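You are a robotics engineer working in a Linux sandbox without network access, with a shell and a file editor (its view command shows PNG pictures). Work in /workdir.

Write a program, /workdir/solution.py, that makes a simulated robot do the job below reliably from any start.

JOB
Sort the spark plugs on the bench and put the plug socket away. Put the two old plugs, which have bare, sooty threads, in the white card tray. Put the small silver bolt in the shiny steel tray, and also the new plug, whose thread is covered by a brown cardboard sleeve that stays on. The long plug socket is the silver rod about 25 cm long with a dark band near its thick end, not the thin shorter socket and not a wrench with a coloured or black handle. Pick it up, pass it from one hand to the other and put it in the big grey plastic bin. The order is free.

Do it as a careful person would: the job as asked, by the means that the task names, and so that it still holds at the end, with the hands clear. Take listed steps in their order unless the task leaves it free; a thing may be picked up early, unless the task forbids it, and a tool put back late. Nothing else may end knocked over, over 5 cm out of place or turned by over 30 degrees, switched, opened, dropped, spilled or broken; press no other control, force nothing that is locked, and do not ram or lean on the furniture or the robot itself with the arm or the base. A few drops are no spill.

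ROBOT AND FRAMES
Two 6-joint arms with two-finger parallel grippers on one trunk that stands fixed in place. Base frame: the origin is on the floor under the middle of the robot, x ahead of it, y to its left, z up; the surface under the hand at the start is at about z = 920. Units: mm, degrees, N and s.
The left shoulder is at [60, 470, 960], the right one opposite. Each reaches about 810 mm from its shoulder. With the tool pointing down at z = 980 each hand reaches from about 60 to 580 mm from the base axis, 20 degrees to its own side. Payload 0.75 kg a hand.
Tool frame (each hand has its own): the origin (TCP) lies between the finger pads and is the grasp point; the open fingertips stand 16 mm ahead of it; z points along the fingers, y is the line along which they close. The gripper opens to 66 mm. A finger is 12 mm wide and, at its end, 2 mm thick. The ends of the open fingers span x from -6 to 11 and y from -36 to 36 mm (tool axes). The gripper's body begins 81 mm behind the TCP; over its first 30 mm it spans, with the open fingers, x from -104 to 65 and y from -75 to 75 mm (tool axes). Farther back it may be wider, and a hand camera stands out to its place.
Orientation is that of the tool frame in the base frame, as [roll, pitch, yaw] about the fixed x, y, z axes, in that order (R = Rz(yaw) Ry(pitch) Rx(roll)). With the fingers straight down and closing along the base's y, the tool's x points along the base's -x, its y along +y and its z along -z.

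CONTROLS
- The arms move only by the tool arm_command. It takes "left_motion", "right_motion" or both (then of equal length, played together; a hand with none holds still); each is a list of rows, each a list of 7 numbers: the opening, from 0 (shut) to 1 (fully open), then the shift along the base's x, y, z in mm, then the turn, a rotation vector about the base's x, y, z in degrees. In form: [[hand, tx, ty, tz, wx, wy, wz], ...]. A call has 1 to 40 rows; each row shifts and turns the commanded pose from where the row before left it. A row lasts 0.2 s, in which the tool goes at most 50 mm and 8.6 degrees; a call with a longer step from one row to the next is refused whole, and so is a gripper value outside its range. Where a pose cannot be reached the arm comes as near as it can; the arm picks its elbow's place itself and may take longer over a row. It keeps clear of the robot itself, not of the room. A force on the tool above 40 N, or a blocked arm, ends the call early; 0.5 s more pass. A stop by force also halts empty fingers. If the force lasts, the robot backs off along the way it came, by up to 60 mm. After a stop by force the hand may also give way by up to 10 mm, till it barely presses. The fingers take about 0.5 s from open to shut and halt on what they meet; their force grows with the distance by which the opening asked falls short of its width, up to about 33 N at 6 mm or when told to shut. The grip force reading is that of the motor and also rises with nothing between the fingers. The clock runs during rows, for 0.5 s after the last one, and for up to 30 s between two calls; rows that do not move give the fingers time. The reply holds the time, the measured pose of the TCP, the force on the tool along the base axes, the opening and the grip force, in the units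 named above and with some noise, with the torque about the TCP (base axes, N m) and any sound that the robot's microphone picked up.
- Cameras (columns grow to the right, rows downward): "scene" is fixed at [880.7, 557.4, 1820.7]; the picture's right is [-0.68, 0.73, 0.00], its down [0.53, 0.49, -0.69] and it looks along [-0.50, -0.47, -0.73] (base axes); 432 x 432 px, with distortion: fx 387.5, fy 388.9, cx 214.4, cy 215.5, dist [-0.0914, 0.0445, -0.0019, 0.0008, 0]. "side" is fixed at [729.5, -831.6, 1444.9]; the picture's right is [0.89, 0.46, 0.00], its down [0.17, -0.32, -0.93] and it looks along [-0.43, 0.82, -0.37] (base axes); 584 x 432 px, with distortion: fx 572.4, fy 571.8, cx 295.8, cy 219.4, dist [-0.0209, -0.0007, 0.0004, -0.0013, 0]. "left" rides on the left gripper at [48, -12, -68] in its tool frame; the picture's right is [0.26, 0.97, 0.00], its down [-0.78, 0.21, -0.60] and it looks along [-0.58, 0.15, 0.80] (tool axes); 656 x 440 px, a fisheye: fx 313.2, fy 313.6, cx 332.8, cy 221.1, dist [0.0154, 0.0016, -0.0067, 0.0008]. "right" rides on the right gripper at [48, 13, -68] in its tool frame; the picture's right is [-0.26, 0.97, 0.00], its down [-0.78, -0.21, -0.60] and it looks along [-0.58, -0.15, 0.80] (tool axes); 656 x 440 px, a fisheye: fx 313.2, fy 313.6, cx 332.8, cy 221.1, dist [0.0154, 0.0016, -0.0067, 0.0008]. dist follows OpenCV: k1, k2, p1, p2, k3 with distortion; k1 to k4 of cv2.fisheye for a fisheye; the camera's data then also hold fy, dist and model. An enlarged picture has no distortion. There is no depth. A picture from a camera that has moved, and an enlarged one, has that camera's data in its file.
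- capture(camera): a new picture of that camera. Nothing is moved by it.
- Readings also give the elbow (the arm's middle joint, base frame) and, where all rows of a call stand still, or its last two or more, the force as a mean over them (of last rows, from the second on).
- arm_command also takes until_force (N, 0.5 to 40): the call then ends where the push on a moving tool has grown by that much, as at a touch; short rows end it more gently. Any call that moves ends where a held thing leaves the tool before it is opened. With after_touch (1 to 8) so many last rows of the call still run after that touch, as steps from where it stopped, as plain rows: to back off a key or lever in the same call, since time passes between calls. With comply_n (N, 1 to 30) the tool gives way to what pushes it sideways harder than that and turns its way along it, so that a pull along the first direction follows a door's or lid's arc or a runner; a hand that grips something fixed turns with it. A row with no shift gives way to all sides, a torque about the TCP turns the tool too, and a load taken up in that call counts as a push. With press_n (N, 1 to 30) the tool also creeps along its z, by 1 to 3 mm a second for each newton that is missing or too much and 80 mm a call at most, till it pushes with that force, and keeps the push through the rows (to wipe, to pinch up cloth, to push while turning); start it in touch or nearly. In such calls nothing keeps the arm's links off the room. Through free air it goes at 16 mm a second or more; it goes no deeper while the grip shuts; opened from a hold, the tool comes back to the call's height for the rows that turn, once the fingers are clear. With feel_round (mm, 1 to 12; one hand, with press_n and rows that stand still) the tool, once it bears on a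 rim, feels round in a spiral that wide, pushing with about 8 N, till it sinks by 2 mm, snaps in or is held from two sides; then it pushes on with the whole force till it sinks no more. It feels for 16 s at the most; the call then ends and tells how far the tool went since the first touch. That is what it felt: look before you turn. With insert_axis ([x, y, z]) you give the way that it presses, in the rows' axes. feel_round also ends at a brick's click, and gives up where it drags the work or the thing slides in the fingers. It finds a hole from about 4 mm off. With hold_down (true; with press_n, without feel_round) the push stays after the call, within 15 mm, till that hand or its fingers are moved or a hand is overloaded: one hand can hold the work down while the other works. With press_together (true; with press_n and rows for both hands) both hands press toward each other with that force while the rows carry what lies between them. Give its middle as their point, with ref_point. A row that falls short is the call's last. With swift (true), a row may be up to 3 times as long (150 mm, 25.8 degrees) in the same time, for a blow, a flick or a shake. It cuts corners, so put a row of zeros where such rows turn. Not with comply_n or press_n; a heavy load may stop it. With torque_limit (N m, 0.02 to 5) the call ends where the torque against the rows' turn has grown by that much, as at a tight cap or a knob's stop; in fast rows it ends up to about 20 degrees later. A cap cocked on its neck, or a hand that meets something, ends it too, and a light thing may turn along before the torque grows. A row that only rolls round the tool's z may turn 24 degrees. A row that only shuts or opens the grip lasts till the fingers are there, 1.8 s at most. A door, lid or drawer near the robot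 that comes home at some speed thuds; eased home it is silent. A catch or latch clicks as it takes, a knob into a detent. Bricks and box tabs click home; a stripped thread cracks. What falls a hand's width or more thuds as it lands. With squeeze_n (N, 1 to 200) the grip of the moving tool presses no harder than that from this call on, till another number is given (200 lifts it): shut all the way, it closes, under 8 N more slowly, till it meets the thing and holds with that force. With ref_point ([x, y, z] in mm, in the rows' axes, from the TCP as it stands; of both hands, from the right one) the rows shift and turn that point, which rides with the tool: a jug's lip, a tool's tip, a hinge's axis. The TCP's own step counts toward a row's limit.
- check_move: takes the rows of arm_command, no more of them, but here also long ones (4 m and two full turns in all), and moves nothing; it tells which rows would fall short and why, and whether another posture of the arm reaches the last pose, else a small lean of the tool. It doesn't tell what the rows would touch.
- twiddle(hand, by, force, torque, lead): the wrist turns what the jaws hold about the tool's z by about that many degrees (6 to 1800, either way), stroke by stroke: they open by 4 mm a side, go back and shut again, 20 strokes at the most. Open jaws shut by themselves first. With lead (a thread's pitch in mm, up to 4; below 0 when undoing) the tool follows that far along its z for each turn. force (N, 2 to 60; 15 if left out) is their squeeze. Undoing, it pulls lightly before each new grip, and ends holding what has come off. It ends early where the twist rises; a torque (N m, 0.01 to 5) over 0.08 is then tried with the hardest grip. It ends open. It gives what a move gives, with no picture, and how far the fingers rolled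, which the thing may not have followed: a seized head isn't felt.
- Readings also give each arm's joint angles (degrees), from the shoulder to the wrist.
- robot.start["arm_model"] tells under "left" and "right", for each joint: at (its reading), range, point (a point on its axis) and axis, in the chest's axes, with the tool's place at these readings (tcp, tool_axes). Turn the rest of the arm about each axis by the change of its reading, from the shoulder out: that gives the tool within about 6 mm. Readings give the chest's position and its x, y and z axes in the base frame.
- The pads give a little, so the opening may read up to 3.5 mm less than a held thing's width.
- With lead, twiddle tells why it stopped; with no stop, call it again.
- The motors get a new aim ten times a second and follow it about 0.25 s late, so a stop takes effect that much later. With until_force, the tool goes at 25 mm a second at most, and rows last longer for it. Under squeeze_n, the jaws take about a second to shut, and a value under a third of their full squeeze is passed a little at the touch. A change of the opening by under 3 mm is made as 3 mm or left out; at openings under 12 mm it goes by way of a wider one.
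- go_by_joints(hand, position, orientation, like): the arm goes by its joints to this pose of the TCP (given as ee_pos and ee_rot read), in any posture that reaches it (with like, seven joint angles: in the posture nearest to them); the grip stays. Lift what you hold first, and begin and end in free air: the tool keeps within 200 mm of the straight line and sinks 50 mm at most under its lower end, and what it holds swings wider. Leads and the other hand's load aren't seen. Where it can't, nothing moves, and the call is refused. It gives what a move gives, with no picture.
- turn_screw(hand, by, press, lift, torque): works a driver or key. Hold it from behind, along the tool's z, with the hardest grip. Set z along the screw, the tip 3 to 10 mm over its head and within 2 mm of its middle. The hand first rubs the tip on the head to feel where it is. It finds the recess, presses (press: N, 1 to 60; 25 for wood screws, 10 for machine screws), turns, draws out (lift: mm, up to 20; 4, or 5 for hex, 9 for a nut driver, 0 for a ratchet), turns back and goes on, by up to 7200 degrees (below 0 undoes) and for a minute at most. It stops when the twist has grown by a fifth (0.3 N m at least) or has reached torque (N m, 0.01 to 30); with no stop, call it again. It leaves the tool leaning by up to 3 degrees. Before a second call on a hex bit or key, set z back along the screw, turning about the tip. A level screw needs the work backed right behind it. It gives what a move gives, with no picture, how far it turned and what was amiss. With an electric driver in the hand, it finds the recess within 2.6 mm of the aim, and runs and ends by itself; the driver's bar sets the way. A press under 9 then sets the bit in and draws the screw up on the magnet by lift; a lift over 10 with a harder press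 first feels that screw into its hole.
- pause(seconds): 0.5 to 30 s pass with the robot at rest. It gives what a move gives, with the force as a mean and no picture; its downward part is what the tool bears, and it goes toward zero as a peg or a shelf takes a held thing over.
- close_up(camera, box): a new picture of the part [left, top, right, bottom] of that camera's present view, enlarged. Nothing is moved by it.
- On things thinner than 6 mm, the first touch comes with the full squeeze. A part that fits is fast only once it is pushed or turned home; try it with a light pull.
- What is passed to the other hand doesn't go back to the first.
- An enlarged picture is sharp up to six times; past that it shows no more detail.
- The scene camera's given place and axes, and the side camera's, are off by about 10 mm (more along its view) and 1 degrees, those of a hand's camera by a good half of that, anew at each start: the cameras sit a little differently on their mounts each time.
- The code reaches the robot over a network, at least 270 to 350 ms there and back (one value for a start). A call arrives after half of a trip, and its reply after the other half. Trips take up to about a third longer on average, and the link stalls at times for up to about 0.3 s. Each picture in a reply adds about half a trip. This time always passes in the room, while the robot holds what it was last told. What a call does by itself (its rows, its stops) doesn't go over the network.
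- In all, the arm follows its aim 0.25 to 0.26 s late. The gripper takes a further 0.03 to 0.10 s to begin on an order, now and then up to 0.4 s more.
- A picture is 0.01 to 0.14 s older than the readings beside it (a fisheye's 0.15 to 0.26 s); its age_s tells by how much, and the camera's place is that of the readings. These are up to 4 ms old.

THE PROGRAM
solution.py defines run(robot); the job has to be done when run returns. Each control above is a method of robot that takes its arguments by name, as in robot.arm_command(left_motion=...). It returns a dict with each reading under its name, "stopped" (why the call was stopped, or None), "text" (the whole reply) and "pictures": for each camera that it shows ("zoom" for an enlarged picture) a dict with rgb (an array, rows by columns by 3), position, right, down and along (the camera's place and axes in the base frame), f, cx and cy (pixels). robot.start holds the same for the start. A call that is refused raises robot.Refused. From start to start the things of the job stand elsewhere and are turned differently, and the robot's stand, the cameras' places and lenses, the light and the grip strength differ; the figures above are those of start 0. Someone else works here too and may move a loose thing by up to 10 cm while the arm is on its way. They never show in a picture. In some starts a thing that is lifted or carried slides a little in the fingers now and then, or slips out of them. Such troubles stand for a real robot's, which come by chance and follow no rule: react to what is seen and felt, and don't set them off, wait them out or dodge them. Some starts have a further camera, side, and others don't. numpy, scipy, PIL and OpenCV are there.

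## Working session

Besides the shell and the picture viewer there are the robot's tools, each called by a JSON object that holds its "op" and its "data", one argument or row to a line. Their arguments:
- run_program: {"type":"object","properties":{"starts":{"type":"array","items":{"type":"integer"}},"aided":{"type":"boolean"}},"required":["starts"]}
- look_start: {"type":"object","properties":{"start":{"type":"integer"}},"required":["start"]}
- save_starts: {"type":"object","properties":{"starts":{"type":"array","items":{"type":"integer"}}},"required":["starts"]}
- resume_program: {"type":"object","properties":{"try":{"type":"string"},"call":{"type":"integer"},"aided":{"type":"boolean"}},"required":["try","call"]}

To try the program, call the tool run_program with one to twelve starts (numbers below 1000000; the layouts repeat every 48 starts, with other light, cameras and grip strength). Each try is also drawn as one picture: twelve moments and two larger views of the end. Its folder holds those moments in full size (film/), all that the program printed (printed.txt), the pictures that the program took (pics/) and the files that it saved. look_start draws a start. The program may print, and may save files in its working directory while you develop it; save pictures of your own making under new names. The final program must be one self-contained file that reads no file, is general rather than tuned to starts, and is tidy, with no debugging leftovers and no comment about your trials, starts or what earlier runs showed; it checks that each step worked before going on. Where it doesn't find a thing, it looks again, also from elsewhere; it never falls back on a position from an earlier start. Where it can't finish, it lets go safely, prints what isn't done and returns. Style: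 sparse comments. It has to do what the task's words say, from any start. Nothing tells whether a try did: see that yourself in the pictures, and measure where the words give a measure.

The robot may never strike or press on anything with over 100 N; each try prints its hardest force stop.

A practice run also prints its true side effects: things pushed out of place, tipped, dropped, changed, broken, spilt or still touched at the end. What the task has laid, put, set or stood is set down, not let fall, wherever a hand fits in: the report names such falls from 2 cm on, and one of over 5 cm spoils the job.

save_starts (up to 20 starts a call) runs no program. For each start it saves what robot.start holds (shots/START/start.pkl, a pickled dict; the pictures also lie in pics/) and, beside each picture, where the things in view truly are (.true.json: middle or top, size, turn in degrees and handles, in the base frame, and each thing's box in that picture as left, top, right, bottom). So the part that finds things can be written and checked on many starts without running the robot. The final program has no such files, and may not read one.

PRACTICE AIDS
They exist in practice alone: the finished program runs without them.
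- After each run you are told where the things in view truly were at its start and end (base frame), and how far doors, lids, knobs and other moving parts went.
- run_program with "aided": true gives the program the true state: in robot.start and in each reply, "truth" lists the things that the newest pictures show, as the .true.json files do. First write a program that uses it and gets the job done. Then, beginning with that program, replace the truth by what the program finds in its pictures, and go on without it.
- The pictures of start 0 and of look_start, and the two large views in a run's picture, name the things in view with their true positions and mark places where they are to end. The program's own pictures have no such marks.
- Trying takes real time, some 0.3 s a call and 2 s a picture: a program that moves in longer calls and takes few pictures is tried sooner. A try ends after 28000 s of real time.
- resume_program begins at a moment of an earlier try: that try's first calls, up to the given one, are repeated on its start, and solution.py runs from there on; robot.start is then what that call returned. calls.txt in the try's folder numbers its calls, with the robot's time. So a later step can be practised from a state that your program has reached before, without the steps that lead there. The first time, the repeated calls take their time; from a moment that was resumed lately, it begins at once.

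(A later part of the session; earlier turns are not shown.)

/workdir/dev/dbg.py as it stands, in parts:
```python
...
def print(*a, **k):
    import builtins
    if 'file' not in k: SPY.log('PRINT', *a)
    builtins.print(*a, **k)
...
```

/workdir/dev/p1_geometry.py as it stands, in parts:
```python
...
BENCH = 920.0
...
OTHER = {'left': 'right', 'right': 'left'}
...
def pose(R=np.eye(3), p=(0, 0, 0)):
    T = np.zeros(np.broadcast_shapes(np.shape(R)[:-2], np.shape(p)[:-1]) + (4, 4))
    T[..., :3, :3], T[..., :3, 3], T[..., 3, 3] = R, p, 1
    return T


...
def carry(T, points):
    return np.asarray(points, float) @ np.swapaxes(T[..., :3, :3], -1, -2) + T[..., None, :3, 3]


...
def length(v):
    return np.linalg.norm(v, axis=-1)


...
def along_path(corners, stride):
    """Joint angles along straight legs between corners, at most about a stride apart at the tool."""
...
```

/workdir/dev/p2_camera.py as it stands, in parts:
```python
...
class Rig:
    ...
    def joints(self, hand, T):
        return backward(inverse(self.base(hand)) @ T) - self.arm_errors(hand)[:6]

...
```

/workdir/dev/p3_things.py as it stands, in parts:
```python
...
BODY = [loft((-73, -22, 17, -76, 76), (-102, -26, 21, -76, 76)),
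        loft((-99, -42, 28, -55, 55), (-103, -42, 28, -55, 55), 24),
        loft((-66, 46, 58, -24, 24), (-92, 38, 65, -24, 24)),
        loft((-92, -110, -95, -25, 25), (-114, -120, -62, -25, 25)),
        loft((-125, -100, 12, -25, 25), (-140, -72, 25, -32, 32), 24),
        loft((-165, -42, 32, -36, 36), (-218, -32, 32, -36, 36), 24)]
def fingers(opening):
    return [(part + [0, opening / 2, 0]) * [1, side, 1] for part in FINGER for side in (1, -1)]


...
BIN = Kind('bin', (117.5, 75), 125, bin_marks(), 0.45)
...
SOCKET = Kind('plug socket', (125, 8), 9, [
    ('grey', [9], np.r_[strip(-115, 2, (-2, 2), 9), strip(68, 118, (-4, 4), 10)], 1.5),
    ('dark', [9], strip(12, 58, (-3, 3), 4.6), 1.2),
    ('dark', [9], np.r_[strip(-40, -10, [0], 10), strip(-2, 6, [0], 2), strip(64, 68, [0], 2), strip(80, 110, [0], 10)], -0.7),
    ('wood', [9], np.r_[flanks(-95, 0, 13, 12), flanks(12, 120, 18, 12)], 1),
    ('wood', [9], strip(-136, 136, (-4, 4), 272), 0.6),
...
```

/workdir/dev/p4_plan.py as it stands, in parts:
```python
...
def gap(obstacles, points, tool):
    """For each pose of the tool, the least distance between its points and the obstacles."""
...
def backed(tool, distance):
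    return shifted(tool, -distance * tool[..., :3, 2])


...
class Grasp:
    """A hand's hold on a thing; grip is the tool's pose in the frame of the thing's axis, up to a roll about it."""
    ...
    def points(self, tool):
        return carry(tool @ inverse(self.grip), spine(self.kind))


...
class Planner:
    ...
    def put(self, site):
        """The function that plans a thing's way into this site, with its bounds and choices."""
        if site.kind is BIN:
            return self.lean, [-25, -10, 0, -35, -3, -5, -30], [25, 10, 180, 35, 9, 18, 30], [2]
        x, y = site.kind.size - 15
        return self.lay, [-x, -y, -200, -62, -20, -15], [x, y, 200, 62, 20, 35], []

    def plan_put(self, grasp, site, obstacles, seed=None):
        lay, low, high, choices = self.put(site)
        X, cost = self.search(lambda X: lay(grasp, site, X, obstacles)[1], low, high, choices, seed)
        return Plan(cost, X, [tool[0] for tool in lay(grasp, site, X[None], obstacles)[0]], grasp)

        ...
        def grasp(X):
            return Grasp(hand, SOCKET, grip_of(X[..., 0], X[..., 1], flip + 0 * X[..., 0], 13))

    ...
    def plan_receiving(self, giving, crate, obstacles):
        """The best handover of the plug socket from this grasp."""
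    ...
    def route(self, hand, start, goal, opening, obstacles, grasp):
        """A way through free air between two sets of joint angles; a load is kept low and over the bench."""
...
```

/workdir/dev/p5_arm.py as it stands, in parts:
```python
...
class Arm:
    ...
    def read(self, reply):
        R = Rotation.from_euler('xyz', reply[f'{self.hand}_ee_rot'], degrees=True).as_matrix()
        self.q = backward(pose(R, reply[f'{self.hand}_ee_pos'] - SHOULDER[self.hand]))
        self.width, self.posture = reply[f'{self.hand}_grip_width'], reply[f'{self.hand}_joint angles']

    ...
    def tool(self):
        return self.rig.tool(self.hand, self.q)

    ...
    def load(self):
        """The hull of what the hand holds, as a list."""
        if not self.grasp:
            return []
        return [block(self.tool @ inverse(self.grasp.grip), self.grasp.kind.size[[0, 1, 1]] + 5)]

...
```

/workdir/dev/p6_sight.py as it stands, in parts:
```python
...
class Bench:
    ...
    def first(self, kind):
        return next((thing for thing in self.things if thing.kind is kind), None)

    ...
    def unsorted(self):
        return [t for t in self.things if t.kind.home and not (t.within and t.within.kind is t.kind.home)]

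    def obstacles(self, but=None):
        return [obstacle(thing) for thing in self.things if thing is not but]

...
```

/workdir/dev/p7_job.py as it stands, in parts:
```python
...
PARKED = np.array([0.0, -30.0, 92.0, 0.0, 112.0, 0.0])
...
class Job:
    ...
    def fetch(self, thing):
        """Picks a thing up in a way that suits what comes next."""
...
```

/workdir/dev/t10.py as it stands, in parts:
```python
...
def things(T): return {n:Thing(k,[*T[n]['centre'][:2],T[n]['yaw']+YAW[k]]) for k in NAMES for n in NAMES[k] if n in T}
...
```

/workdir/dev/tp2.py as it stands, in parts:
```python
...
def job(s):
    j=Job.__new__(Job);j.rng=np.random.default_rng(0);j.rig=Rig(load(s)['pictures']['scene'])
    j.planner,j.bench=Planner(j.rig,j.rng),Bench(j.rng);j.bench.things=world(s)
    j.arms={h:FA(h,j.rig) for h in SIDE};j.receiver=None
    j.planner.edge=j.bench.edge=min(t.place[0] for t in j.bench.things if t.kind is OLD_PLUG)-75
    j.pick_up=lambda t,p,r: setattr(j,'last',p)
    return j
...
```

```bash
cd /workdir/dev; cat p2_camera.py; cat tp2.py; cat lib.py | head -80
```

```text
# ---------------------------------------------------------------- pictures

def blur(image, sigma):
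    return cv2.GaussianBlur(image, (0, 0), sigma)


def shrunk(mask, size):
    return cv2.erode(mask.astype(np.uint8), np.ones((size, size))) > 0


def stated_pose(picture):
    axes = np.stack([picture['right'], picture['down'], picture['along']], 1)
    return pose(Rotation.from_matrix(axes).as_matrix(), picture['position'])


def project(picture, eye, points):
    d = (np.asarray(points, float) - eye[:3, 3]) @ eye[:3, :3]
    x, y, z = d[..., 0], d[..., 1], d[..., 2]
    k = picture.get('dist')
    if picture.get('model') == 'fisheye':
        r = np.hypot(x, y) + 1e-9
        angle = np.arctan2(r, z)
        t = np.minimum(angle ** 2, 1.7)
        gain = angle * (1 + t * (k[0] + t * (k[1] + t * (k[2] + t * k[3])))) / r
        u, v = x * gain, y * gain
    else:
        u, v = x / np.maximum(z, 1), y / np.maximum(z, 1)
        if k is not None:
            t = np.minimum(u * u + v * v, 1)
            gain = 1 + t * (k[0] + t * (k[1] + t * k[4]))
            u, v = (u * gain + 2 * k[2] * u * v + k[3] * (t + 2 * u * u),
                    v * gain + 2 * k[3] * u * v + k[2] * (t + 2 * v * v))
    pixels = np.stack([picture['f'] * u + picture['cx'], picture.get('fy', picture['f']) * v + picture['cy']], -1)
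    return np.clip(pixels, -2e4, 2e4).astype(np.float32)


def stitch(tiles):
    """One large picture out of close-ups of a fixed camera."""
    f = float(np.median([t['f'] for t in tiles]))
    corners = np.array([(np.array([[0, 0], t['rgb'].shape[1::-1]]) - [t['cx'], t['cy']]) * f / t['f'] for t in tiles])
    low = corners.min((0, 1))
    size = tuple(int(n) for n in corners.max((0, 1)) - low)
    total = np.zeros(size[::-1] + (4,), np.float32)
    for tile, (corner, _) in zip(tiles, corners):
        layer = np.dstack([tile['rgb'], np.ones(tile['rgb'].shape[:2])]).astype(np.float32)
        total += cv2.warpAffine(layer, np.c_[np.eye(2) * f / tile['f'], corner - low], size)
    rgb = (total[..., :3] / np.maximum(total[..., 3:], 1e-3)).astype(np.uint8)
    return {'rgb': rgb, 'f': f, 'cx': -low[0], 'cy': -low[1], 'covered': total[..., 3] > 0.5}


class Grid:
    """A rectangle of the bench, sampled with rows along x and columns along y."""

    def __init__(self, low, high, step):
        self.low, self.step = np.array(low, float), step
        axes = [np.arange(a, b, step) for a, b in zip(low, high)]
        self.xy = np.stack(np.meshgrid(*axes, indexing='ij'), -1)

    def points(self, height=0.0):
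        return np.dstack([self.xy, np.full(self.xy.shape[:2], BENCH + height)])

    def read(self, layer, xy):
        index = ((xy - self.low) / self.step).astype(np.float32)
        return cv2.remap(layer, index[..., 1], index[..., 0], cv2.INTER_LINEAR, borderMode=cv2.BORDER_REPLICATE)


class View:
    """A picture with its camera's pose, as brightness, yellowness and redness relative to the bench's wood."""

    def __init__(self, picture, eye, hidden=()):
        self.picture, self.eye = picture, eye
        rgb = np.log(blur(picture['rgb'].astype(np.float32), 0.7) + 6)
        rows, columns = np.indices(rgb.shape[:2])
        self.seen = np.array(picture.get('covered', rows >= 0), np.uint8)
        if picture.get('model') == 'fisheye':
            self.seen[np.hypot(columns - picture['cx'], rows - picture['cy']) > 1.04 * picture['f']] = 0
        self.seen = self.around(hidden)
        light, yellow, red = rgb.mean(-1), rgb[..., 0] - rgb[..., 2], rgb[..., 0] - rgb[..., 1]
        woody = (self.seen > 0) & (yellow > 0.15) & (red > -0.02) & (red < 0.65 * yellow) & (light > 3.9)
        if woody.sum() < 500:
            woody = rows >= 0
        for _ in range(2):
            tone = [np.median(layer[woody][::5]) for layer in (light, yellow, red)]
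            woody &= yellow >= min(0.7 * tone[1], tone[1])
        scale = max(tone[1], 0.25)
        off_hue = red - tone[2] - (yellow - tone[1]) * tone[2] / scale
        self.colour = np.dstack([light - tone[0], (yellow - tone[1]) / scale, off_hue]).astype(np.float32)

    def around(self, parts):
        seen = self.seen.copy()
        for part in parts:
            ahead = part[(part - self.eye[:3, 3]) @ self.eye[:3, 2] > 3]
            if len(ahead) > 2:
                cv2.fillConvexPoly(seen, cv2.convexHull(self.pixels(ahead).astype(np.int32)), 0)
        return seen

    def without(self, parts):
        """The same view, blind where these convex parts show."""
        view = copy.copy(self)
        view.seen = self.around(parts)
        return view

    def into(self, hull, walls, floor):
        """The view into a container, with its floor taken for the bench."""
        view = self.without(walls)
        view.seen, view.eye = view.seen & ~self.around([hull]), inverse(floor) @ self.eye
        return view

    def pixels(self, points):
        return project(self.picture, self.eye, points)

    def flat(self, grid, height=0.0, coarsest=4.5, flattest=0.0):
        """The picture laid on a level plane; its fourth layer tells what was seen finely and steeply enough."""
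        points = grid.points(height)
        pixels = self.pixels(points)
        colour, seen = (cv2.remap(layer, pixels, None, cv2.INTER_LINEAR) for layer in (self.colour, self.seen))
        distance, drop = length(points - self.eye[:3, 3]), self.eye[2, 3] - BENCH - height
        usable = (distance ** 2 < coarsest * self.picture['f'] * drop) & (drop > flattest * distance)
        return np.dstack([colour, seen * usable])


def wood_of(sheet):
    """How much each spot looks like bare bench, from 0 to 1."""
    light, yellow, off_hue = sheet[..., 0], sheet[..., 1], sheet[..., 2]
    return (ramp(yellow, -0.6, -0.35) * ramp(light, -1.3, -0.9) * ramp(abs(off_hue), 0.16, 0.09)
            * ramp(yellow, 1.3, 0.9))


def grain_of(sheet, mask):
    """The wood's pattern as slopes along x and y, each scaled to its local strength."""
    weight = mask.astype(np.float32)

    def mean(layer, sigma):
        return blur(layer * weight, sigma) / (blur(weight, sigma) + 1e-4)

    pattern = mean(sheet[..., 0], 1.5) - mean(sheet[..., 0], 8)
    slopes = [g / np.sqrt(mean(g * g, 10) + 1e-6) for g in np.gradient(pattern)]
    return np.dstack(slopes) * shrunk(mask, 3)[..., None]


def ground_shift(points, centre):
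    """How points laid on the bench move as the camera at centre shifts and turns."""
    ray = points - centre
    slide = np.zeros((len(points), 2, 3))
    slide[:, 0, 0] = slide[:, 1, 1] = 1
    slide[:, :, 2] = -ray[:, :2] / ray[:, 2:]
    return np.concatenate([slide, np.radians(np.cross(ray[:, None], slide))], 2)


def match_grain(view, chart, spread, rng):
    """Corrects a view's pose till its wood grain lies on the chart's; returns the fit and the points that share in it."""
    ahead = view.eye[:2, 3] + 130 * view.eye[:2, 2]
    grid = Grid(ahead - 340, ahead + 340, 2.0)
    points = grid.points()

    def bare(sheet):
        return shrunk((wood_of(sheet) > 0.7) & (sheet[..., 3] > 0.99), 5)

    known = chart.flat(grid)
    known_bare, half = bare(known), 12
    known_grain = grain_of(known, known_bare)
    for reach in (int(10 + 7 * spread[3]), 7):
        sheet = view.flat(grid)
        mask = bare(sheet)
        grain, padded = grain_of(sheet, mask), np.pad(known_grain, ((reach, reach), (reach, reach), (0, 0)))
        starts = range(0, len(mask) - 2 * half, 16)
        cells = [(i, j) for i in starts for j in starts if mask[i:i + 2 * half, j:j + 2 * half].mean() > 0.35]
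        if len(cells) < 5:
            return 0.0, None
        size = 2 * (half + reach)
        fits = np.array([cv2.matchTemplate(padded[i:i + size, j:j + size], grain[i:i + 2 * half, j:j + 2 * half],
                                           cv2.TM_CCORR) for i, j in cells]) / (8 * half ** 2)
        fits = np.pad(fits, ((0, 0), (1, 1), (1, 1)))
        shift = ground_shift(np.array([points[i + half, j + half] for i, j in cells]), view.eye[:3, 3]) / grid.step

        def score(X):
            index = np.rint(X @ shift.reshape(-1, 6).T).astype(int).reshape(len(X), -1, 2) + reach + 1
            index = np.clip(index, 0, 2 * reach + 2)
            return fits[np.arange(len(cells)), index[..., 0], index[..., 1]].sum(1) - 0.05 * length(X / spread) ** 2

        seeds = rng.normal(size=(20000, 6)) * spread
        seeds = seeds[np.argsort(-in_batches(score, seeds))[:60]]
        view.eye = nudged(view.eye, evolve(score, seeds, spread / 2, rng, 14, 40)[0][0])
        spread = np.array([3, 3, 3, 0.7, 0.7, 0.7])
    for _ in range(4):
        sheet = view.flat(grid)
        mask = bare(sheet) & known_bare
        a, b = grain_of(sheet, mask), grain_of(known, mask)
        mask = shrunk(mask, 5)
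        if mask.sum() < 1500:
            return 0.0, None
        slopes = np.stack([g[mask] for g in np.gradient((a + b) / 2, grid.step, axis=(0, 1))], -1)
        A = (slopes @ ground_shift(points[mask], view.eye[:3, 3])).reshape(-1, 6)
        miss = (a - b)[mask].ravel()
        weighted = A.T / (1 + miss ** 2)
        view.eye = nudged(view.eye, 1.4 * np.linalg.solve(weighted @ A + np.eye(6), weighted @ miss))
    return min(np.corrcoef(a[mask][:, k], b[mask][:, k])[0, 1] for k in (0, 1)), points[mask]


# ---------------------------------------------------------------- calibration

def finger_edges():
    """Points on the outline of the open fingers' ends as the hand camera sees it, and the outline's direction."""
    points, ways = [], []
    for side in (1, -1):
        for a, b, count in (((-1.9, 33, 16), (-16.4, 36.9, -25), 10), ((7.9, 33, 16), (-1.9, 33, 16), 4),
                            ((13.5, 47.1, -12), (7.9, 35, 16), 8)):
            a, b = np.multiply(a, (1, side, 1)), np.multiply(b, (1, side, 1))
            points += list(np.linspace(a, b, count + 2)[1:-1])
            ways += [(b - a) * side / length(b - a)] * count
    return np.array(points), np.array(ways)


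class Rig:
    """Where the hands and cameras truly are: their errors are fitted to all pictures matched so far."""
    SCENE_SPREAD = [10, 10, 10, 1, 1, 1]
    # joint zeros, the shoulder's place and turn, the camera's place and turn about the fingertips
    ARM_SPREAD = [0.7, 0.7, 0.7, 2, 2, 2, 2, 2, 2, 0.3, 0.3, 0.3, 0.6, 0.6, 1, 0.5, 0.5, 0.5]
    SPREAD = np.array(SCENE_SPREAD + 2 * ARM_SPREAD)

    def __init__(self, scene_picture):
        self.stated = stated_pose(scene_picture)
        self.errors = np.zeros(len(self.SPREAD))
        self.matches = {hand: [] for hand in SIDE}
        self.mounts = {}
        for hand, s in SIDE.items():
            axes = [[0.256 * s, -0.7756, -0.577], [0.9667, 0.2054 * s, 0.1528 * s], [0, -0.5968, 0.8024]]
            self.mounts[hand] = pose(Rotation.from_matrix(axes).as_matrix(), [47.6, -12.5 * s, -68.1])

    def arm_errors(self, hand, errors=None):
        errors = self.errors if errors is None else errors
        return errors[6:24] if hand == 'left' else errors[24:]

    def scene(self, errors=None):
        return nudged(self.stated, (self.errors if errors is None else errors)[:6])

    def base(self, hand, errors=None):
        return nudged(pose(p=SHOULDER[hand]), self.arm_errors(hand, errors)[6:12])

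    def tool(self, hand, q, errors=None):
        return self.base(hand, errors) @ forward(q + self.arm_errors(hand, errors)[:6])[0]

    def elbow(self, hand, q):
        return forward(q)[1] + SHOULDER[hand]

    def joints(self, hand, T):
        return backward(inverse(self.base(hand)) @ T) - self.arm_errors(hand)[:6]

    def eye(self, hand, q, errors=None):
        play = nudged(pose(p=PAD), self.arm_errors(hand, errors)[12:]) @ pose(p=-PAD)
        return self.tool(hand, q, errors) @ play @ self.mounts[hand]

    def fit_mount(self, hand, pictures, rng):
        """Finds the camera's place on the hand from the outline of the open fingers; tells how well it shows."""
        light = blur(np.log(np.max([p['rgb'].mean(-1) for p in pictures], 0) + 10).astype(np.float32), 1.0)
        points, ways = finger_edges()

        def contrast(X, gap):
            u, ahead = (project(pictures[0], self.mounts[hand], p - X[:, None]) for p in (points, points + ways))
            normal = (ahead - u)[..., ::-1] * np.float32([-gap, gap]) / length(ahead - u)[..., None]
            outer, inner = (cv2.remap(light, v[..., 0], v[..., 1], cv2.INTER_LINEAR) for v in (u + normal, u - normal))
            return np.clip(np.exp(outer) - np.exp(inner), -30, 25 * gap).mean(1) / (25 * gap)

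        seeds = rng.normal(size=(6000, 3)) * [6, 5, 9]
        seeds = seeds[np.argsort(-contrast(seeds, 5))[:10]]
        seeds, marks = evolve(lambda X: contrast(X, 3), seeds, np.array([1.5, 1.5, 2.5]), rng)
        found = evolve(lambda X: contrast(X, 1.2), seeds[:3], np.array([0.6, 0.6, 1.0]), rng)[0][0]
        if marks[0] > 0.45:
            self.mounts[hand] = shifted(self.mounts[hand], found)
        return marks[0]

    def misses(self, hand, errors):
        q, from_hand, from_scene, slack = (np.array(column) for column in zip(*self.matches[hand]))

        def on_bench(eye, rays):
            centre = eye[..., None, :3, 3]
            rays = carry(eye, rays) - centre
            return centre[..., :2] + rays[..., :2] * (BENCH - centre[..., 2:]) / rays[..., 2:]

        return (on_bench(self.eye(hand, q, errors), from_hand) - on_bench(self.scene(errors), from_scene)) / slack

    def learn(self, hand, q, eye, scene, points, rng):
        """Takes in that the cameras at eye and scene both saw these bench points."""
        points = points[rng.choice(len(points), 16)]
        ray = points - eye[:3, 3]
        slack = 1.5 + 0.004 * length(ray) ** 2 / -ray[:, 2]
        self.matches[hand].append((q, carry(inverse(eye), points), carry(inverse(scene), points), slack[:, None]))

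        def misses(errors):
            return np.concatenate([self.misses(h, errors).reshape(-1, 32) for h in SIDE if self.matches[h]])

        for _ in range(3):
            now = misses(self.errors)
            slopes = np.array([misses(self.errors + 0.01 * step) - now for step in np.diag(self.SPREAD)]) / 0.01
            trust = 1 / np.sqrt(1 + (now ** 2).mean(1, keepdims=True))
            A, b = (slopes * trust).reshape(len(slopes), -1), (now * trust).ravel()
            self.errors -= self.SPREAD * np.linalg.solve(A @ A.T + np.eye(len(A)), A @ b + self.errors / self.SPREAD)

exec(open('tplan.py').read().split("if __name__")[0])
import types
class FA:
    def __init__(s,h,rig): s.hand,s.rig,s.q,s.grasp,s.width=h,rig,PARKED,None,66
    tool=Arm.tool; obstacles=Arm.obstacles
def job(s):
    j=Job.__new__(Job);j.rng=np.random.default_rng(0);j.rig=Rig(load(s)['pictures']['scene'])
    j.planner,j.bench=Planner(j.rig,j.rng),Bench(j.rng);j.bench.things=world(s)
    j.arms={h:FA(h,j.rig) for h in SIDE};j.receiver=None
    j.planner.edge=j.bench.edge=min(t.place[0] for t in j.bench.things if t.kind is OLD_PLUG)-75
    j.pick_up=lambda t,p,r: setattr(j,'last',p)
    return j
def el(j,h,tools): return min(j.rig.joints(h,T)[2] for T in tools)
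def rt(j,h,a,b,g,op=20):
    try: R=np.array(j.planner.route(h,j.rig.joints(h,a),j.rig.joints(h,b),op,j.bench.obstacles()+j.arms[OTHER[h]].obstacles(),g))
    except Trouble: return 'NOWAY'
    return 'h%d,e%d'%((j.rig.tool(h,R)[:,2,3]-BENCH).max(),R[:,2].min())
for s in map(int,sys.argv[2:]):
    j=job(s);o=[];t0=time.time()
    for t in sorted(j.bench.unsorted(),key=lambda t:ORDER.index(t.kind)):
        if ('r' if t.kind is SOCKET else 'p') not in sys.argv[1]:
            if t.kind is not SOCKET: j.bench.things.remove(t)
            continue
        j.fetch(t);p=j.last;h=p.grasp.hand;home=j.bench.first(t.kind.home);j.bench.things.remove(t)
        if t.kind is SOCKET:
            m=j.planner.plan_receiving(p.grasp,home,j.bench.obstacles());k=OTHER[h]
            put=j.planner.plan_put(m.grasp,home,j.bench.obstacles())
            if m.way is None: o.append('ROD FAIL');continue
            a=rt(j,h,p.way[1],m.way[0],p.grasp);j.arms[h].q=j.rig.joints(h,m.way[0]);b=rt(j,k,j.rig.tool(k,PARKED),backed(m.way[1],70),None,66);j.arms[h].q=PARKED
            o.append('rod %s %.1f [%s] meet %.1f %s e%d/%d [%s] bin %.1f %s e%d [%s]'%(h[0],p.cost-m.cost,a,m.cost,(m.X-[0,0,BENCH,0,0,0,0]).round().astype(int),el(j,h,m.way[:1]),el(j,k,m.way[1:]),b,put.cost,put.X.round().astype(int),el(j,k,put.way),rt(j,k,m.way[1],put.way[1],m.grasp)))
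            continue
        if len(p.X)<5: o.append('%s ASIDE %.0f'%(h[0],p.cost));continue
        put=j.planner.plan_put(p.grasp,home,j.bench.obstacles());X=put.X
        o.append('%s %.1f a%d p%d r%d e%d>y%d w%d r%d sl%d f%d e%d[%s]'%(h[0],p.cost,p.X[0],p.X[1],p.X[3],el(j,h,p.way),X[1],(X[2]+90)%180-90,X[3],X[4],(put.way[3]@inverse(p.grasp.grip))[2,3]-BENCH-2-t.kind.height,el(j,h,put.way[1:]),rt(j,h,p.way[1],put.way[1],p.grasp)))
        t.place=np.r_[carry(home.frame,[[X[0],X[1],0]])[0,:2],home.place[2]+X[2]];t.within=home;j.bench.things.append(t)
    print(s,' | '.join(o).replace('  ',' ').replace('  ',' '),'%.0fs'%(time.time()-t0),flush=True)
import pickle,sys,glob,time,os
for f in sorted(glob.glob('/workdir/dev/p[1-9]_*.py')): exec(compile(open(f).read(),f,'exec'))
np.set_printoptions(suppress=True,linewidth=220,precision=2)
def rq(r,h): return backward(pose(Rotation.from_euler('xyz',r[h+'_ee_rot'],degrees=True).as_matrix(),r[h+'_ee_pos']-SHOULDER[h]))
def loadrun(name):
    f=glob.glob(f'/workdir/runs/00[47]_start{name}/log.pkl')[0]
    L=pickle.load(open(f,'rb'));rig=Rig(L['start']['pictures']['scene'])
    rig.errors,rig.mounts=pickle.load(open(f.replace('log.pkl','rig.pkl'),'rb'))
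    L['T']={t['name']:t for t in reversed(L['start']['truth'])}
    return L,rig
RUNS=[0,2,8,1,5,9,10,12,18,21,22,25,30]
def patch(pic,eye,T,ax,bx,step,grid=10):
    a,b=np.meshgrid(np.arange(*ax,step),np.arange(*bx,step))
    U=project(pic,eye,carry(T,np.stack([a,b,0*a],-1)))
    im=cv2.remap(pic['rgb'],U[...,0],U[...,1],cv2.INTER_CUBIC);g=im.copy()
    if grid:
        for v in range(-200,200,grid):
            c=(255,0,0) if v%50==0 else (0,255,255)
            cv2.line(g,(int((v-ax[0])/step),0),(int((v-ax[0])/step),3000),c);cv2.line(g,(0,int((v-bx[0])/step)),(3000,int((v-bx[0])/step)),c)
    return cv2.addWeighted(im,.78,g,.22,0)
```

```bash
cd /workdir/dev; cat ed.py; cat tplan.py | head -30; mkdir -p old26; cp p*.py old26/; ls /workdir/shots | wc -l; ls /workdir/runs
```

```text
def sub(f,a,b,n=1):
    s=open(f).read(); assert s.count(a)>=1,(f,a); open(f,'w').write(s.replace(a,b) if n==0 else s.replace(a,b,n))
def cut(f,a,b,new):
    s=open(f).read(); i=s.index(a); j=s.index(b,i) if b else len(s); open(f,'w').write(s[:i]+new+s[j:])
P1,P2,P3,P4,P5,P6,P7='p1_geometry.py p2_camera.py p3_things.py p4_plan.py p5_arm.py p6_sight.py p7_job.py'.split()
exec(open('lib.py').read())
from common import truth,load
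NAMES={OLD_PLUG:['old number 1 spark plug','old number 2 spark plug'],NEW_PLUG:['new spark plug'],BOLT:['coil bolt'],SOCKET:['long spark plug socket'],WHITE_TRAY:['white card tray'],STEEL_TRAY:['steel parts tray'],BIN:['parts bin']}
YAW={OLD_PLUG:90,NEW_PLUG:87,BOLT:90,SOCKET:90,WHITE_TRAY:0,STEEL_TRAY:0,BIN:-90}
def world(s):
    T={t['name']:t for t in truth(s)};out=[]
    for k,ns in NAMES.items():
        for n in ns:
            if n in T: out.append(Thing(k,[*T[n]['centre'][:2],T[n]['yaw']+YAW[k]+(30 if k is BOLT else 0)]))
            else: print('missing',s,n)
    return out
if __name__=='__main__':
  print(len(BODY_POINTS),len(np.concatenate(fingers(30))))
  for s in map(int,sys.argv[1:]):
    W=world(s);P=Planner(Rig(load(s)['pictures']['scene']),np.random.default_rng(0));t0=time.time();o=[]
    for t in [t for t in W if t.kind in(OLD_PLUG,NEW_PLUG,BOLT)]:
        home=next(u for u in W if u.kind is t.kind.home);obs=[obstacle(u) for u in W if u is not t];res={}
        for h in SIDE:
            def cost(X):
                g,w,c=P.pick(h,t,X[:,:4],obs);return c+P.lay(g,home,X[:,4:],obs,t is W[0] or t.kind is NEW_PLUG)[1]
            hx,hy=home.kind.size-15
            for effort in (1,4):
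                res[h]=P.search(cost,[t.kind.hold[0],-50,0,-35,-hx,-hy,-200,-50,-20,-15],[t.kind.hold[2],40,180,35,hx,hy,200,50,20,35],[2],effort=effort)
                if min(r[1] for r in res.values())<4: break
        h=min(res,key=lambda h:res[h][1]);X=res[h][0]
        o.append('%s %.1f s%d,p%d r%d r%d,sl%d,up%d'%(h[0],res[h][1],X[0],X[1],X[3],X[7],X[8],max(X[9],0)))
        t.place=np.r_[carry(home.frame,[[X[4],X[5],0]])[0,:2],home.place[2]+X[6]];t.within=home
    print(s,' | '.join(o),'%.0fs'%(time.time()-t0),flush=True)
40
003_start0
004_start0
004_start2
004_start8
005_start2
006_start2
007_start1
007_start10
007_start12
007_start18
007_start21
007_start22
007_start25
007_start30
007_start5
007_start9
008_start0
009_start0
010_start0
011_start0
012_start0
013_start0
013_start22
014_start1
014_start10
014_start12
014_start18
014_start2
014_start22
015_start1
015_start10
015_start12
015_start18
016_start1
016_start10
016_start12
017_start1
017_start10
017_start22
018_start10
018_start12
019_start1
019_start10
019_start2
019_start22
020_start2
020_start22
020_start26
020_start39
021_start1
022_start21
022_start25
022_start30
022_start37
022_start5
022_start9
023_start21
023_start9
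024_start9
025_start9
```

```bash
cd /workdir/dev; cat > tr.py <<'EOF'
# dense clearance of the rod's routes; plans are cached
exec(open('tp2.py').read().split("for s in map")[0])
def obs(j,h):
    try: o=j.bench.obstacles(shut=True)
    except TypeError: o=j.bench.obstacles()
    return o+j.arms[OTHER[h]].obstacles()
def dense(j,h,a,b,g,op=14):
    qa,qb=j.rig.joints(h,a),j.rig.joints(h,b);t=time.time()
    try: R=j.planner.route(h,qa,qb,op,obs(j,h),g)
    except Trouble: return 'NOWAY'
    t=time.time()-t
    Q=np.array(along_path([qa,*R],5));T=j.rig.tool(h,Q);far=pose(p=np.full((len(Q),3),5000.));O=j.bench.obstacles()
    hand=gap(O,carry(T,np.concatenate(fingers(op)+BODY)),far).min()
    if not g: return 'hand %d'%hand
    P=g.points(T);c=gap(O,P,far)-8
    sl=np.degrees(np.arcsin(abs(P[:,0,2]-P[:,-1,2])/length(P[:,0]-P[:,-1])))
    return 'rod %d (ends %d %d) bench %d hand %d slope %d top %d n%d %.1fs'%(c.min(),c[0],c[-1],P[...,2].min()-BENCH-8,hand,sl.max(),T[:,2,3].max()-BENCH,len(along_path([qa,*R],30)),t)
for s in map(int,sys.argv[1:]):
    j=job(s)
    for t in j.bench.unsorted():
        if t.kind is not SOCKET: j.bench.things.remove(t)
    t=j.bench.first(SOCKET);home=j.bench.first(BIN);f='/tmp/rodplan%d.pkl'%s
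    if not os.path.exists(f):
        j.fetch(t);p=j.last;j.bench.things.remove(t)
        m=j.planner.plan_receiving(p.grasp,home,j.bench.obstacles());put=j.planner.plan_put(m.grasp,home,j.bench.obstacles())
        pickle.dump((p.grasp.hand,p.grasp.grip,p.way,m.way,m.grasp.grip,put.way),open(f,'wb'))
    else: j.bench.things.remove(t)
    h,g1,pw,mw,g2,uw=pickle.load(open(f,'rb'));k=OTHER[h]
    a=dense(j,h,pw[1],mw[0],Grasp(h,SOCKET,g1))
    b=dense(j,h,backed(mw[0],70),j.rig.tool(h,PARKED),None,50)
    print(s,'give',a,'|',b,'| take',dense(j,k,mw[1],uw[1],Grasp(k,SOCKET,g2)),flush=True)
EOF
export OMP_NUM_THREADS=1 OPENBLAS_NUM_THREADS=1
(python3 tr.py $(seq 0 19) > /tmp/a.txt 2>&1 &) ; timeout 560 python3 tr.py $(seq 20 39) > /tmp/b.txt 2>&1; sleep 10; cat /tmp/a.txt /tmp/b.txt
```

```text
0 give rod 32 (ends 32 32) bench 30 hand 14 slope 30 top 143 n34 0.4s | hand 26 | take rod 26 (ends 32 32) bench 84 hand 12 slope 4 top 199 n30 0.4s
1 give rod 32 (ends 32 32) bench 30 hand 20 slope 29 top 141 n34 0.3s | hand 25 | take rod 29 (ends 32 32) bench 87 hand 7 slope 5 top 191 n36 0.4s
2 give rod 32 (ends 32 32) bench 30 hand 40 slope 42 top 167 n32 0.3s | hand 40 | take rod 20 (ends 32 32) bench 82 hand 16 slope 3 top 171 n22 0.3s
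3 give rod 32 (ends 32 32) bench 30 hand 15 slope 25 top 134 n28 0.3s | hand 40 | take rod 20 (ends 32 32) bench 75 hand 13 slope 24 top 219 n35 0.5s
4 give rod 22 (ends 32 32) bench 30 hand 23 slope 23 top 177 n37 0.4s | hand 40 | take rod -9 (ends 32 32) bench 115 hand 6 slope 35 top 263 n37 0.3s
5 give rod 32 (ends 32 32) bench 30 hand 22 slope 30 top 141 n29 0.3s | hand 31 | take rod -63 (ends 32 32) bench 45 hand 7 slope 73 top 279 n50 0.5s
6 give rod 31 (ends 31 32) bench 30 hand 24 slope 30 top 143 n30 0.3s | hand 38 | take rod 15 (ends 32 32) bench 85 hand 12 slope 4 top 181 n30 0.3s
7 give rod 32 (ends 32 32) bench 30 hand 40 slope 47 top 177 n31 0.3s | hand 40 | take rod 0 (ends 32 32) bench 42 hand 16 slope 32 top 237 n47 0.4s
8 give rod 24 (ends 24 32) bench 30 hand 15 slope 20 top 124 n21 0.3s | hand 35 | take rod -45 (ends 32 32) bench 45 hand 6 slope 70 top 214 n66 0.7s
9 give rod 32 (ends 32 32) bench 30 hand 17 slope 29 top 140 n30 0.4s | hand 40 | take rod -52 (ends 32 32) bench 45 hand -5 slope 60 top 282 n51 0.6s
10 give rod 27 (ends 27 32) bench 30 hand 14 slope 22 top 127 n25 0.3s | hand 40 | take rod -54 (ends 32 32) bench 68 hand 0 slope 63 top 261 n49 0.5s
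11 give rod 25 (ends 25 32) bench 30 hand 23 slope 27 top 143 n38 0.4s | hand 40 | take rod 22 (ends 32 23) bench 95 hand 4 slope 12 top 223 n31 0.3s
12 give rod 32 (ends 32 32) bench 30 hand 40 slope 39 top 161 n30 0.5s | hand 40 | take rod -16 (ends 32 32) bench 86 hand 11 slope 40 top 193 n35 0.5s
13 give rod 32 (ends 32 32) bench 30 hand 15 slope 25 top 136 n30 0.3s | hand 27 | take rod 16 (ends 32 32) bench 86 hand 17 slope 14 top 205 n28 0.4s
14 give rod 30 (ends 32 32) bench 30 hand 24 slope 23 top 149 n34 0.4s | hand 40 | take rod 23 (ends 32 24) bench 96 hand 4 slope 15 top 216 n35 0.4s
15 give rod 20 (ends 20 32) bench 30 hand 14 slope 26 top 135 n29 0.3s | hand 26 | take NOWAY
16 give rod 26 (ends 26 32) bench 29 hand 30 slope 20 top 125 n25 0.3s | hand 40 | take rod -69 (ends 32 32) bench 44 hand -5 slope 54 top 273 n46 0.4s
17 give rod 32 (ends 32 32) bench 30 hand 14 slope 26 top 133 n25 0.3s | hand 32 | take rod -42 (ends 32 32) bench 44 hand 8 slope 70 top 203 n64 0.7s
18 give rod 23 (ends 32 32) bench 30 hand 17 slope 27 top 160 n40 0.4s | hand 40 | take rod 24 (ends 32 32) bench 113 hand 9 slope 24 top 204 n35 0.4s
19 give rod 32 (ends 32 32) bench 29 hand 22 slope 39 top 157 n30 0.3s | hand 30 | take rod 16 (ends 32 32) bench 39 hand 15 slope 66 top 171 n32 0.4s
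20 give rod 32 (ends 32 32) bench 30 hand 34 slope 46 top 172 n31 0.4s | hand 40 | take rod 16 (ends 32 32) bench 55 hand 13 slope 10 top 178 n27 0.3s
21 give rod 32 (ends 32 32) bench 30 hand 18 slope 30 top 141 n27 0.3s | hand 40 | take rod -31 (ends 32 32) bench 74 hand 0 slope 35 top 225 n54 0.6s
22 give rod 20 (ends 20 32) bench 30 hand 18 slope 24 top 134 n25 0.3s | hand 40 | take rod -43 (ends 32 32) bench 54 hand 16 slope 69 top 216 n63 0.7s
23 give rod 32 (ends 32 32) bench 30 hand 14 slope 23 top 126 n27 0.3s | hand 27 | take rod 19 (ends 32 32) bench 67 hand 14 slope 24 top 177 n36 0.4s
24 give rod 25 (ends 25 32) bench 30 hand 26 slope 39 top 163 n29 0.3s | hand 26 | take rod 22 (ends 32 22) bench 73 hand 12 slope 7 top 175 n17 0.2s
25 give rod 11 (ends 24 32) bench 30 hand 37 slope 24 top 186 n39 0.4s | hand 40 | take rod 26 (ends 32 32) bench 150 hand -1 slope 2 top 190 n16 0.2s
26 give rod 32 (ends 32 32) bench 30 hand 40 slope 27 top 139 n35 0.4s | hand 40 | take rod 26 (ends 32 32) bench 92 hand 10 slope 6 top 174 n17 0.2s
27 give rod 32 (ends 32 32) bench 29 hand 15 slope 29 top 140 n28 0.3s | hand 27 | take rod -65 (ends 32 32) bench 55 hand 6 slope 84 top 244 n50 0.5s
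28 give rod 18 (ends 18 32) bench 30 hand 31 slope 26 top 137 n29 0.3s | hand 40 | take rod 11 (ends 32 32) bench 88 hand 17 slope 4 top 177 n25 0.4s
29 give rod 32 (ends 32 32) bench 30 hand 39 slope 43 top 167 n30 0.3s | hand 40 | take rod -77 (ends 32 32) bench 44 hand 2 slope 52 top 218 n54 0.5s
30 give rod 28 (ends 32 32) bench 29 hand 40 slope 88 top 168 n37 0.5s | hand 40 | take rod 9 (ends 32 32) bench 40 hand 11 slope 35 top 177 n40 0.4s
31 give rod 32 (ends 32 32) bench 29 hand 15 slope 20 top 119 n24 0.2s | hand 34 | take rod -78 (ends 32 32) bench 45 hand -5 slope 78 top 256 n53 0.5s
32 give rod 32 (ends 32 32) bench 30 hand 14 slope 30 top 142 n28 0.3s | hand 28 | take rod -70 (ends 32 32) bench 45 hand 1 slope 87 top 222 n45 0.4s
33 give rod 32 (ends 32 32) bench 30 hand 15 slope 23 top 125 n32 0.3s | hand 32 | take rod -48 (ends 32 32) bench 44 hand -3 slope 52 top 221 n46 0.5s
34 give rod 11 (ends 32 32) bench 30 hand 38 slope 27 top 188 n33 0.3s | hand 40 | take rod -11 (ends 32 32) bench 113 hand -24 slope 22 top 191 n29 0.4s
35 give rod 32 (ends 32 32) bench 29 hand 15 slope 19 top 119 n23 0.3s | hand 39 | take rod 14 (ends 32 32) bench 44 hand 15 slope 77 top 191 n55 0.6s
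36 give rod 28 (ends 28 32) bench 30 hand 33 slope 68 top 145 n51 0.6s | hand 40 | take rod 25 (ends 32 32) bench 89 hand 12 slope 6 top 180 n18 0.2s
37 give rod 32 (ends 32 32) bench 30 hand 36 slope 38 top 158 n29 0.3s | hand 40 | take rod 9 (ends 32 32) bench 40 hand 14 slope 57 top 233 n32 0.4s
38 give rod 32 (ends 32 32) bench 30 hand 15 slope 37 top 159 n31 0.3s | hand 40 | take rod -62 (ends 32 32) bench 50 hand 0 slope 48 top 264 n58 0.4s
39 give rod 28 (ends 32 32) bench 30 hand 40 slope 28 top 142 n44 0.4s | hand 40 | take rod 26 (ends 32 32) bench 89 hand 12 slope 3 top 173 n18 0.2s
```

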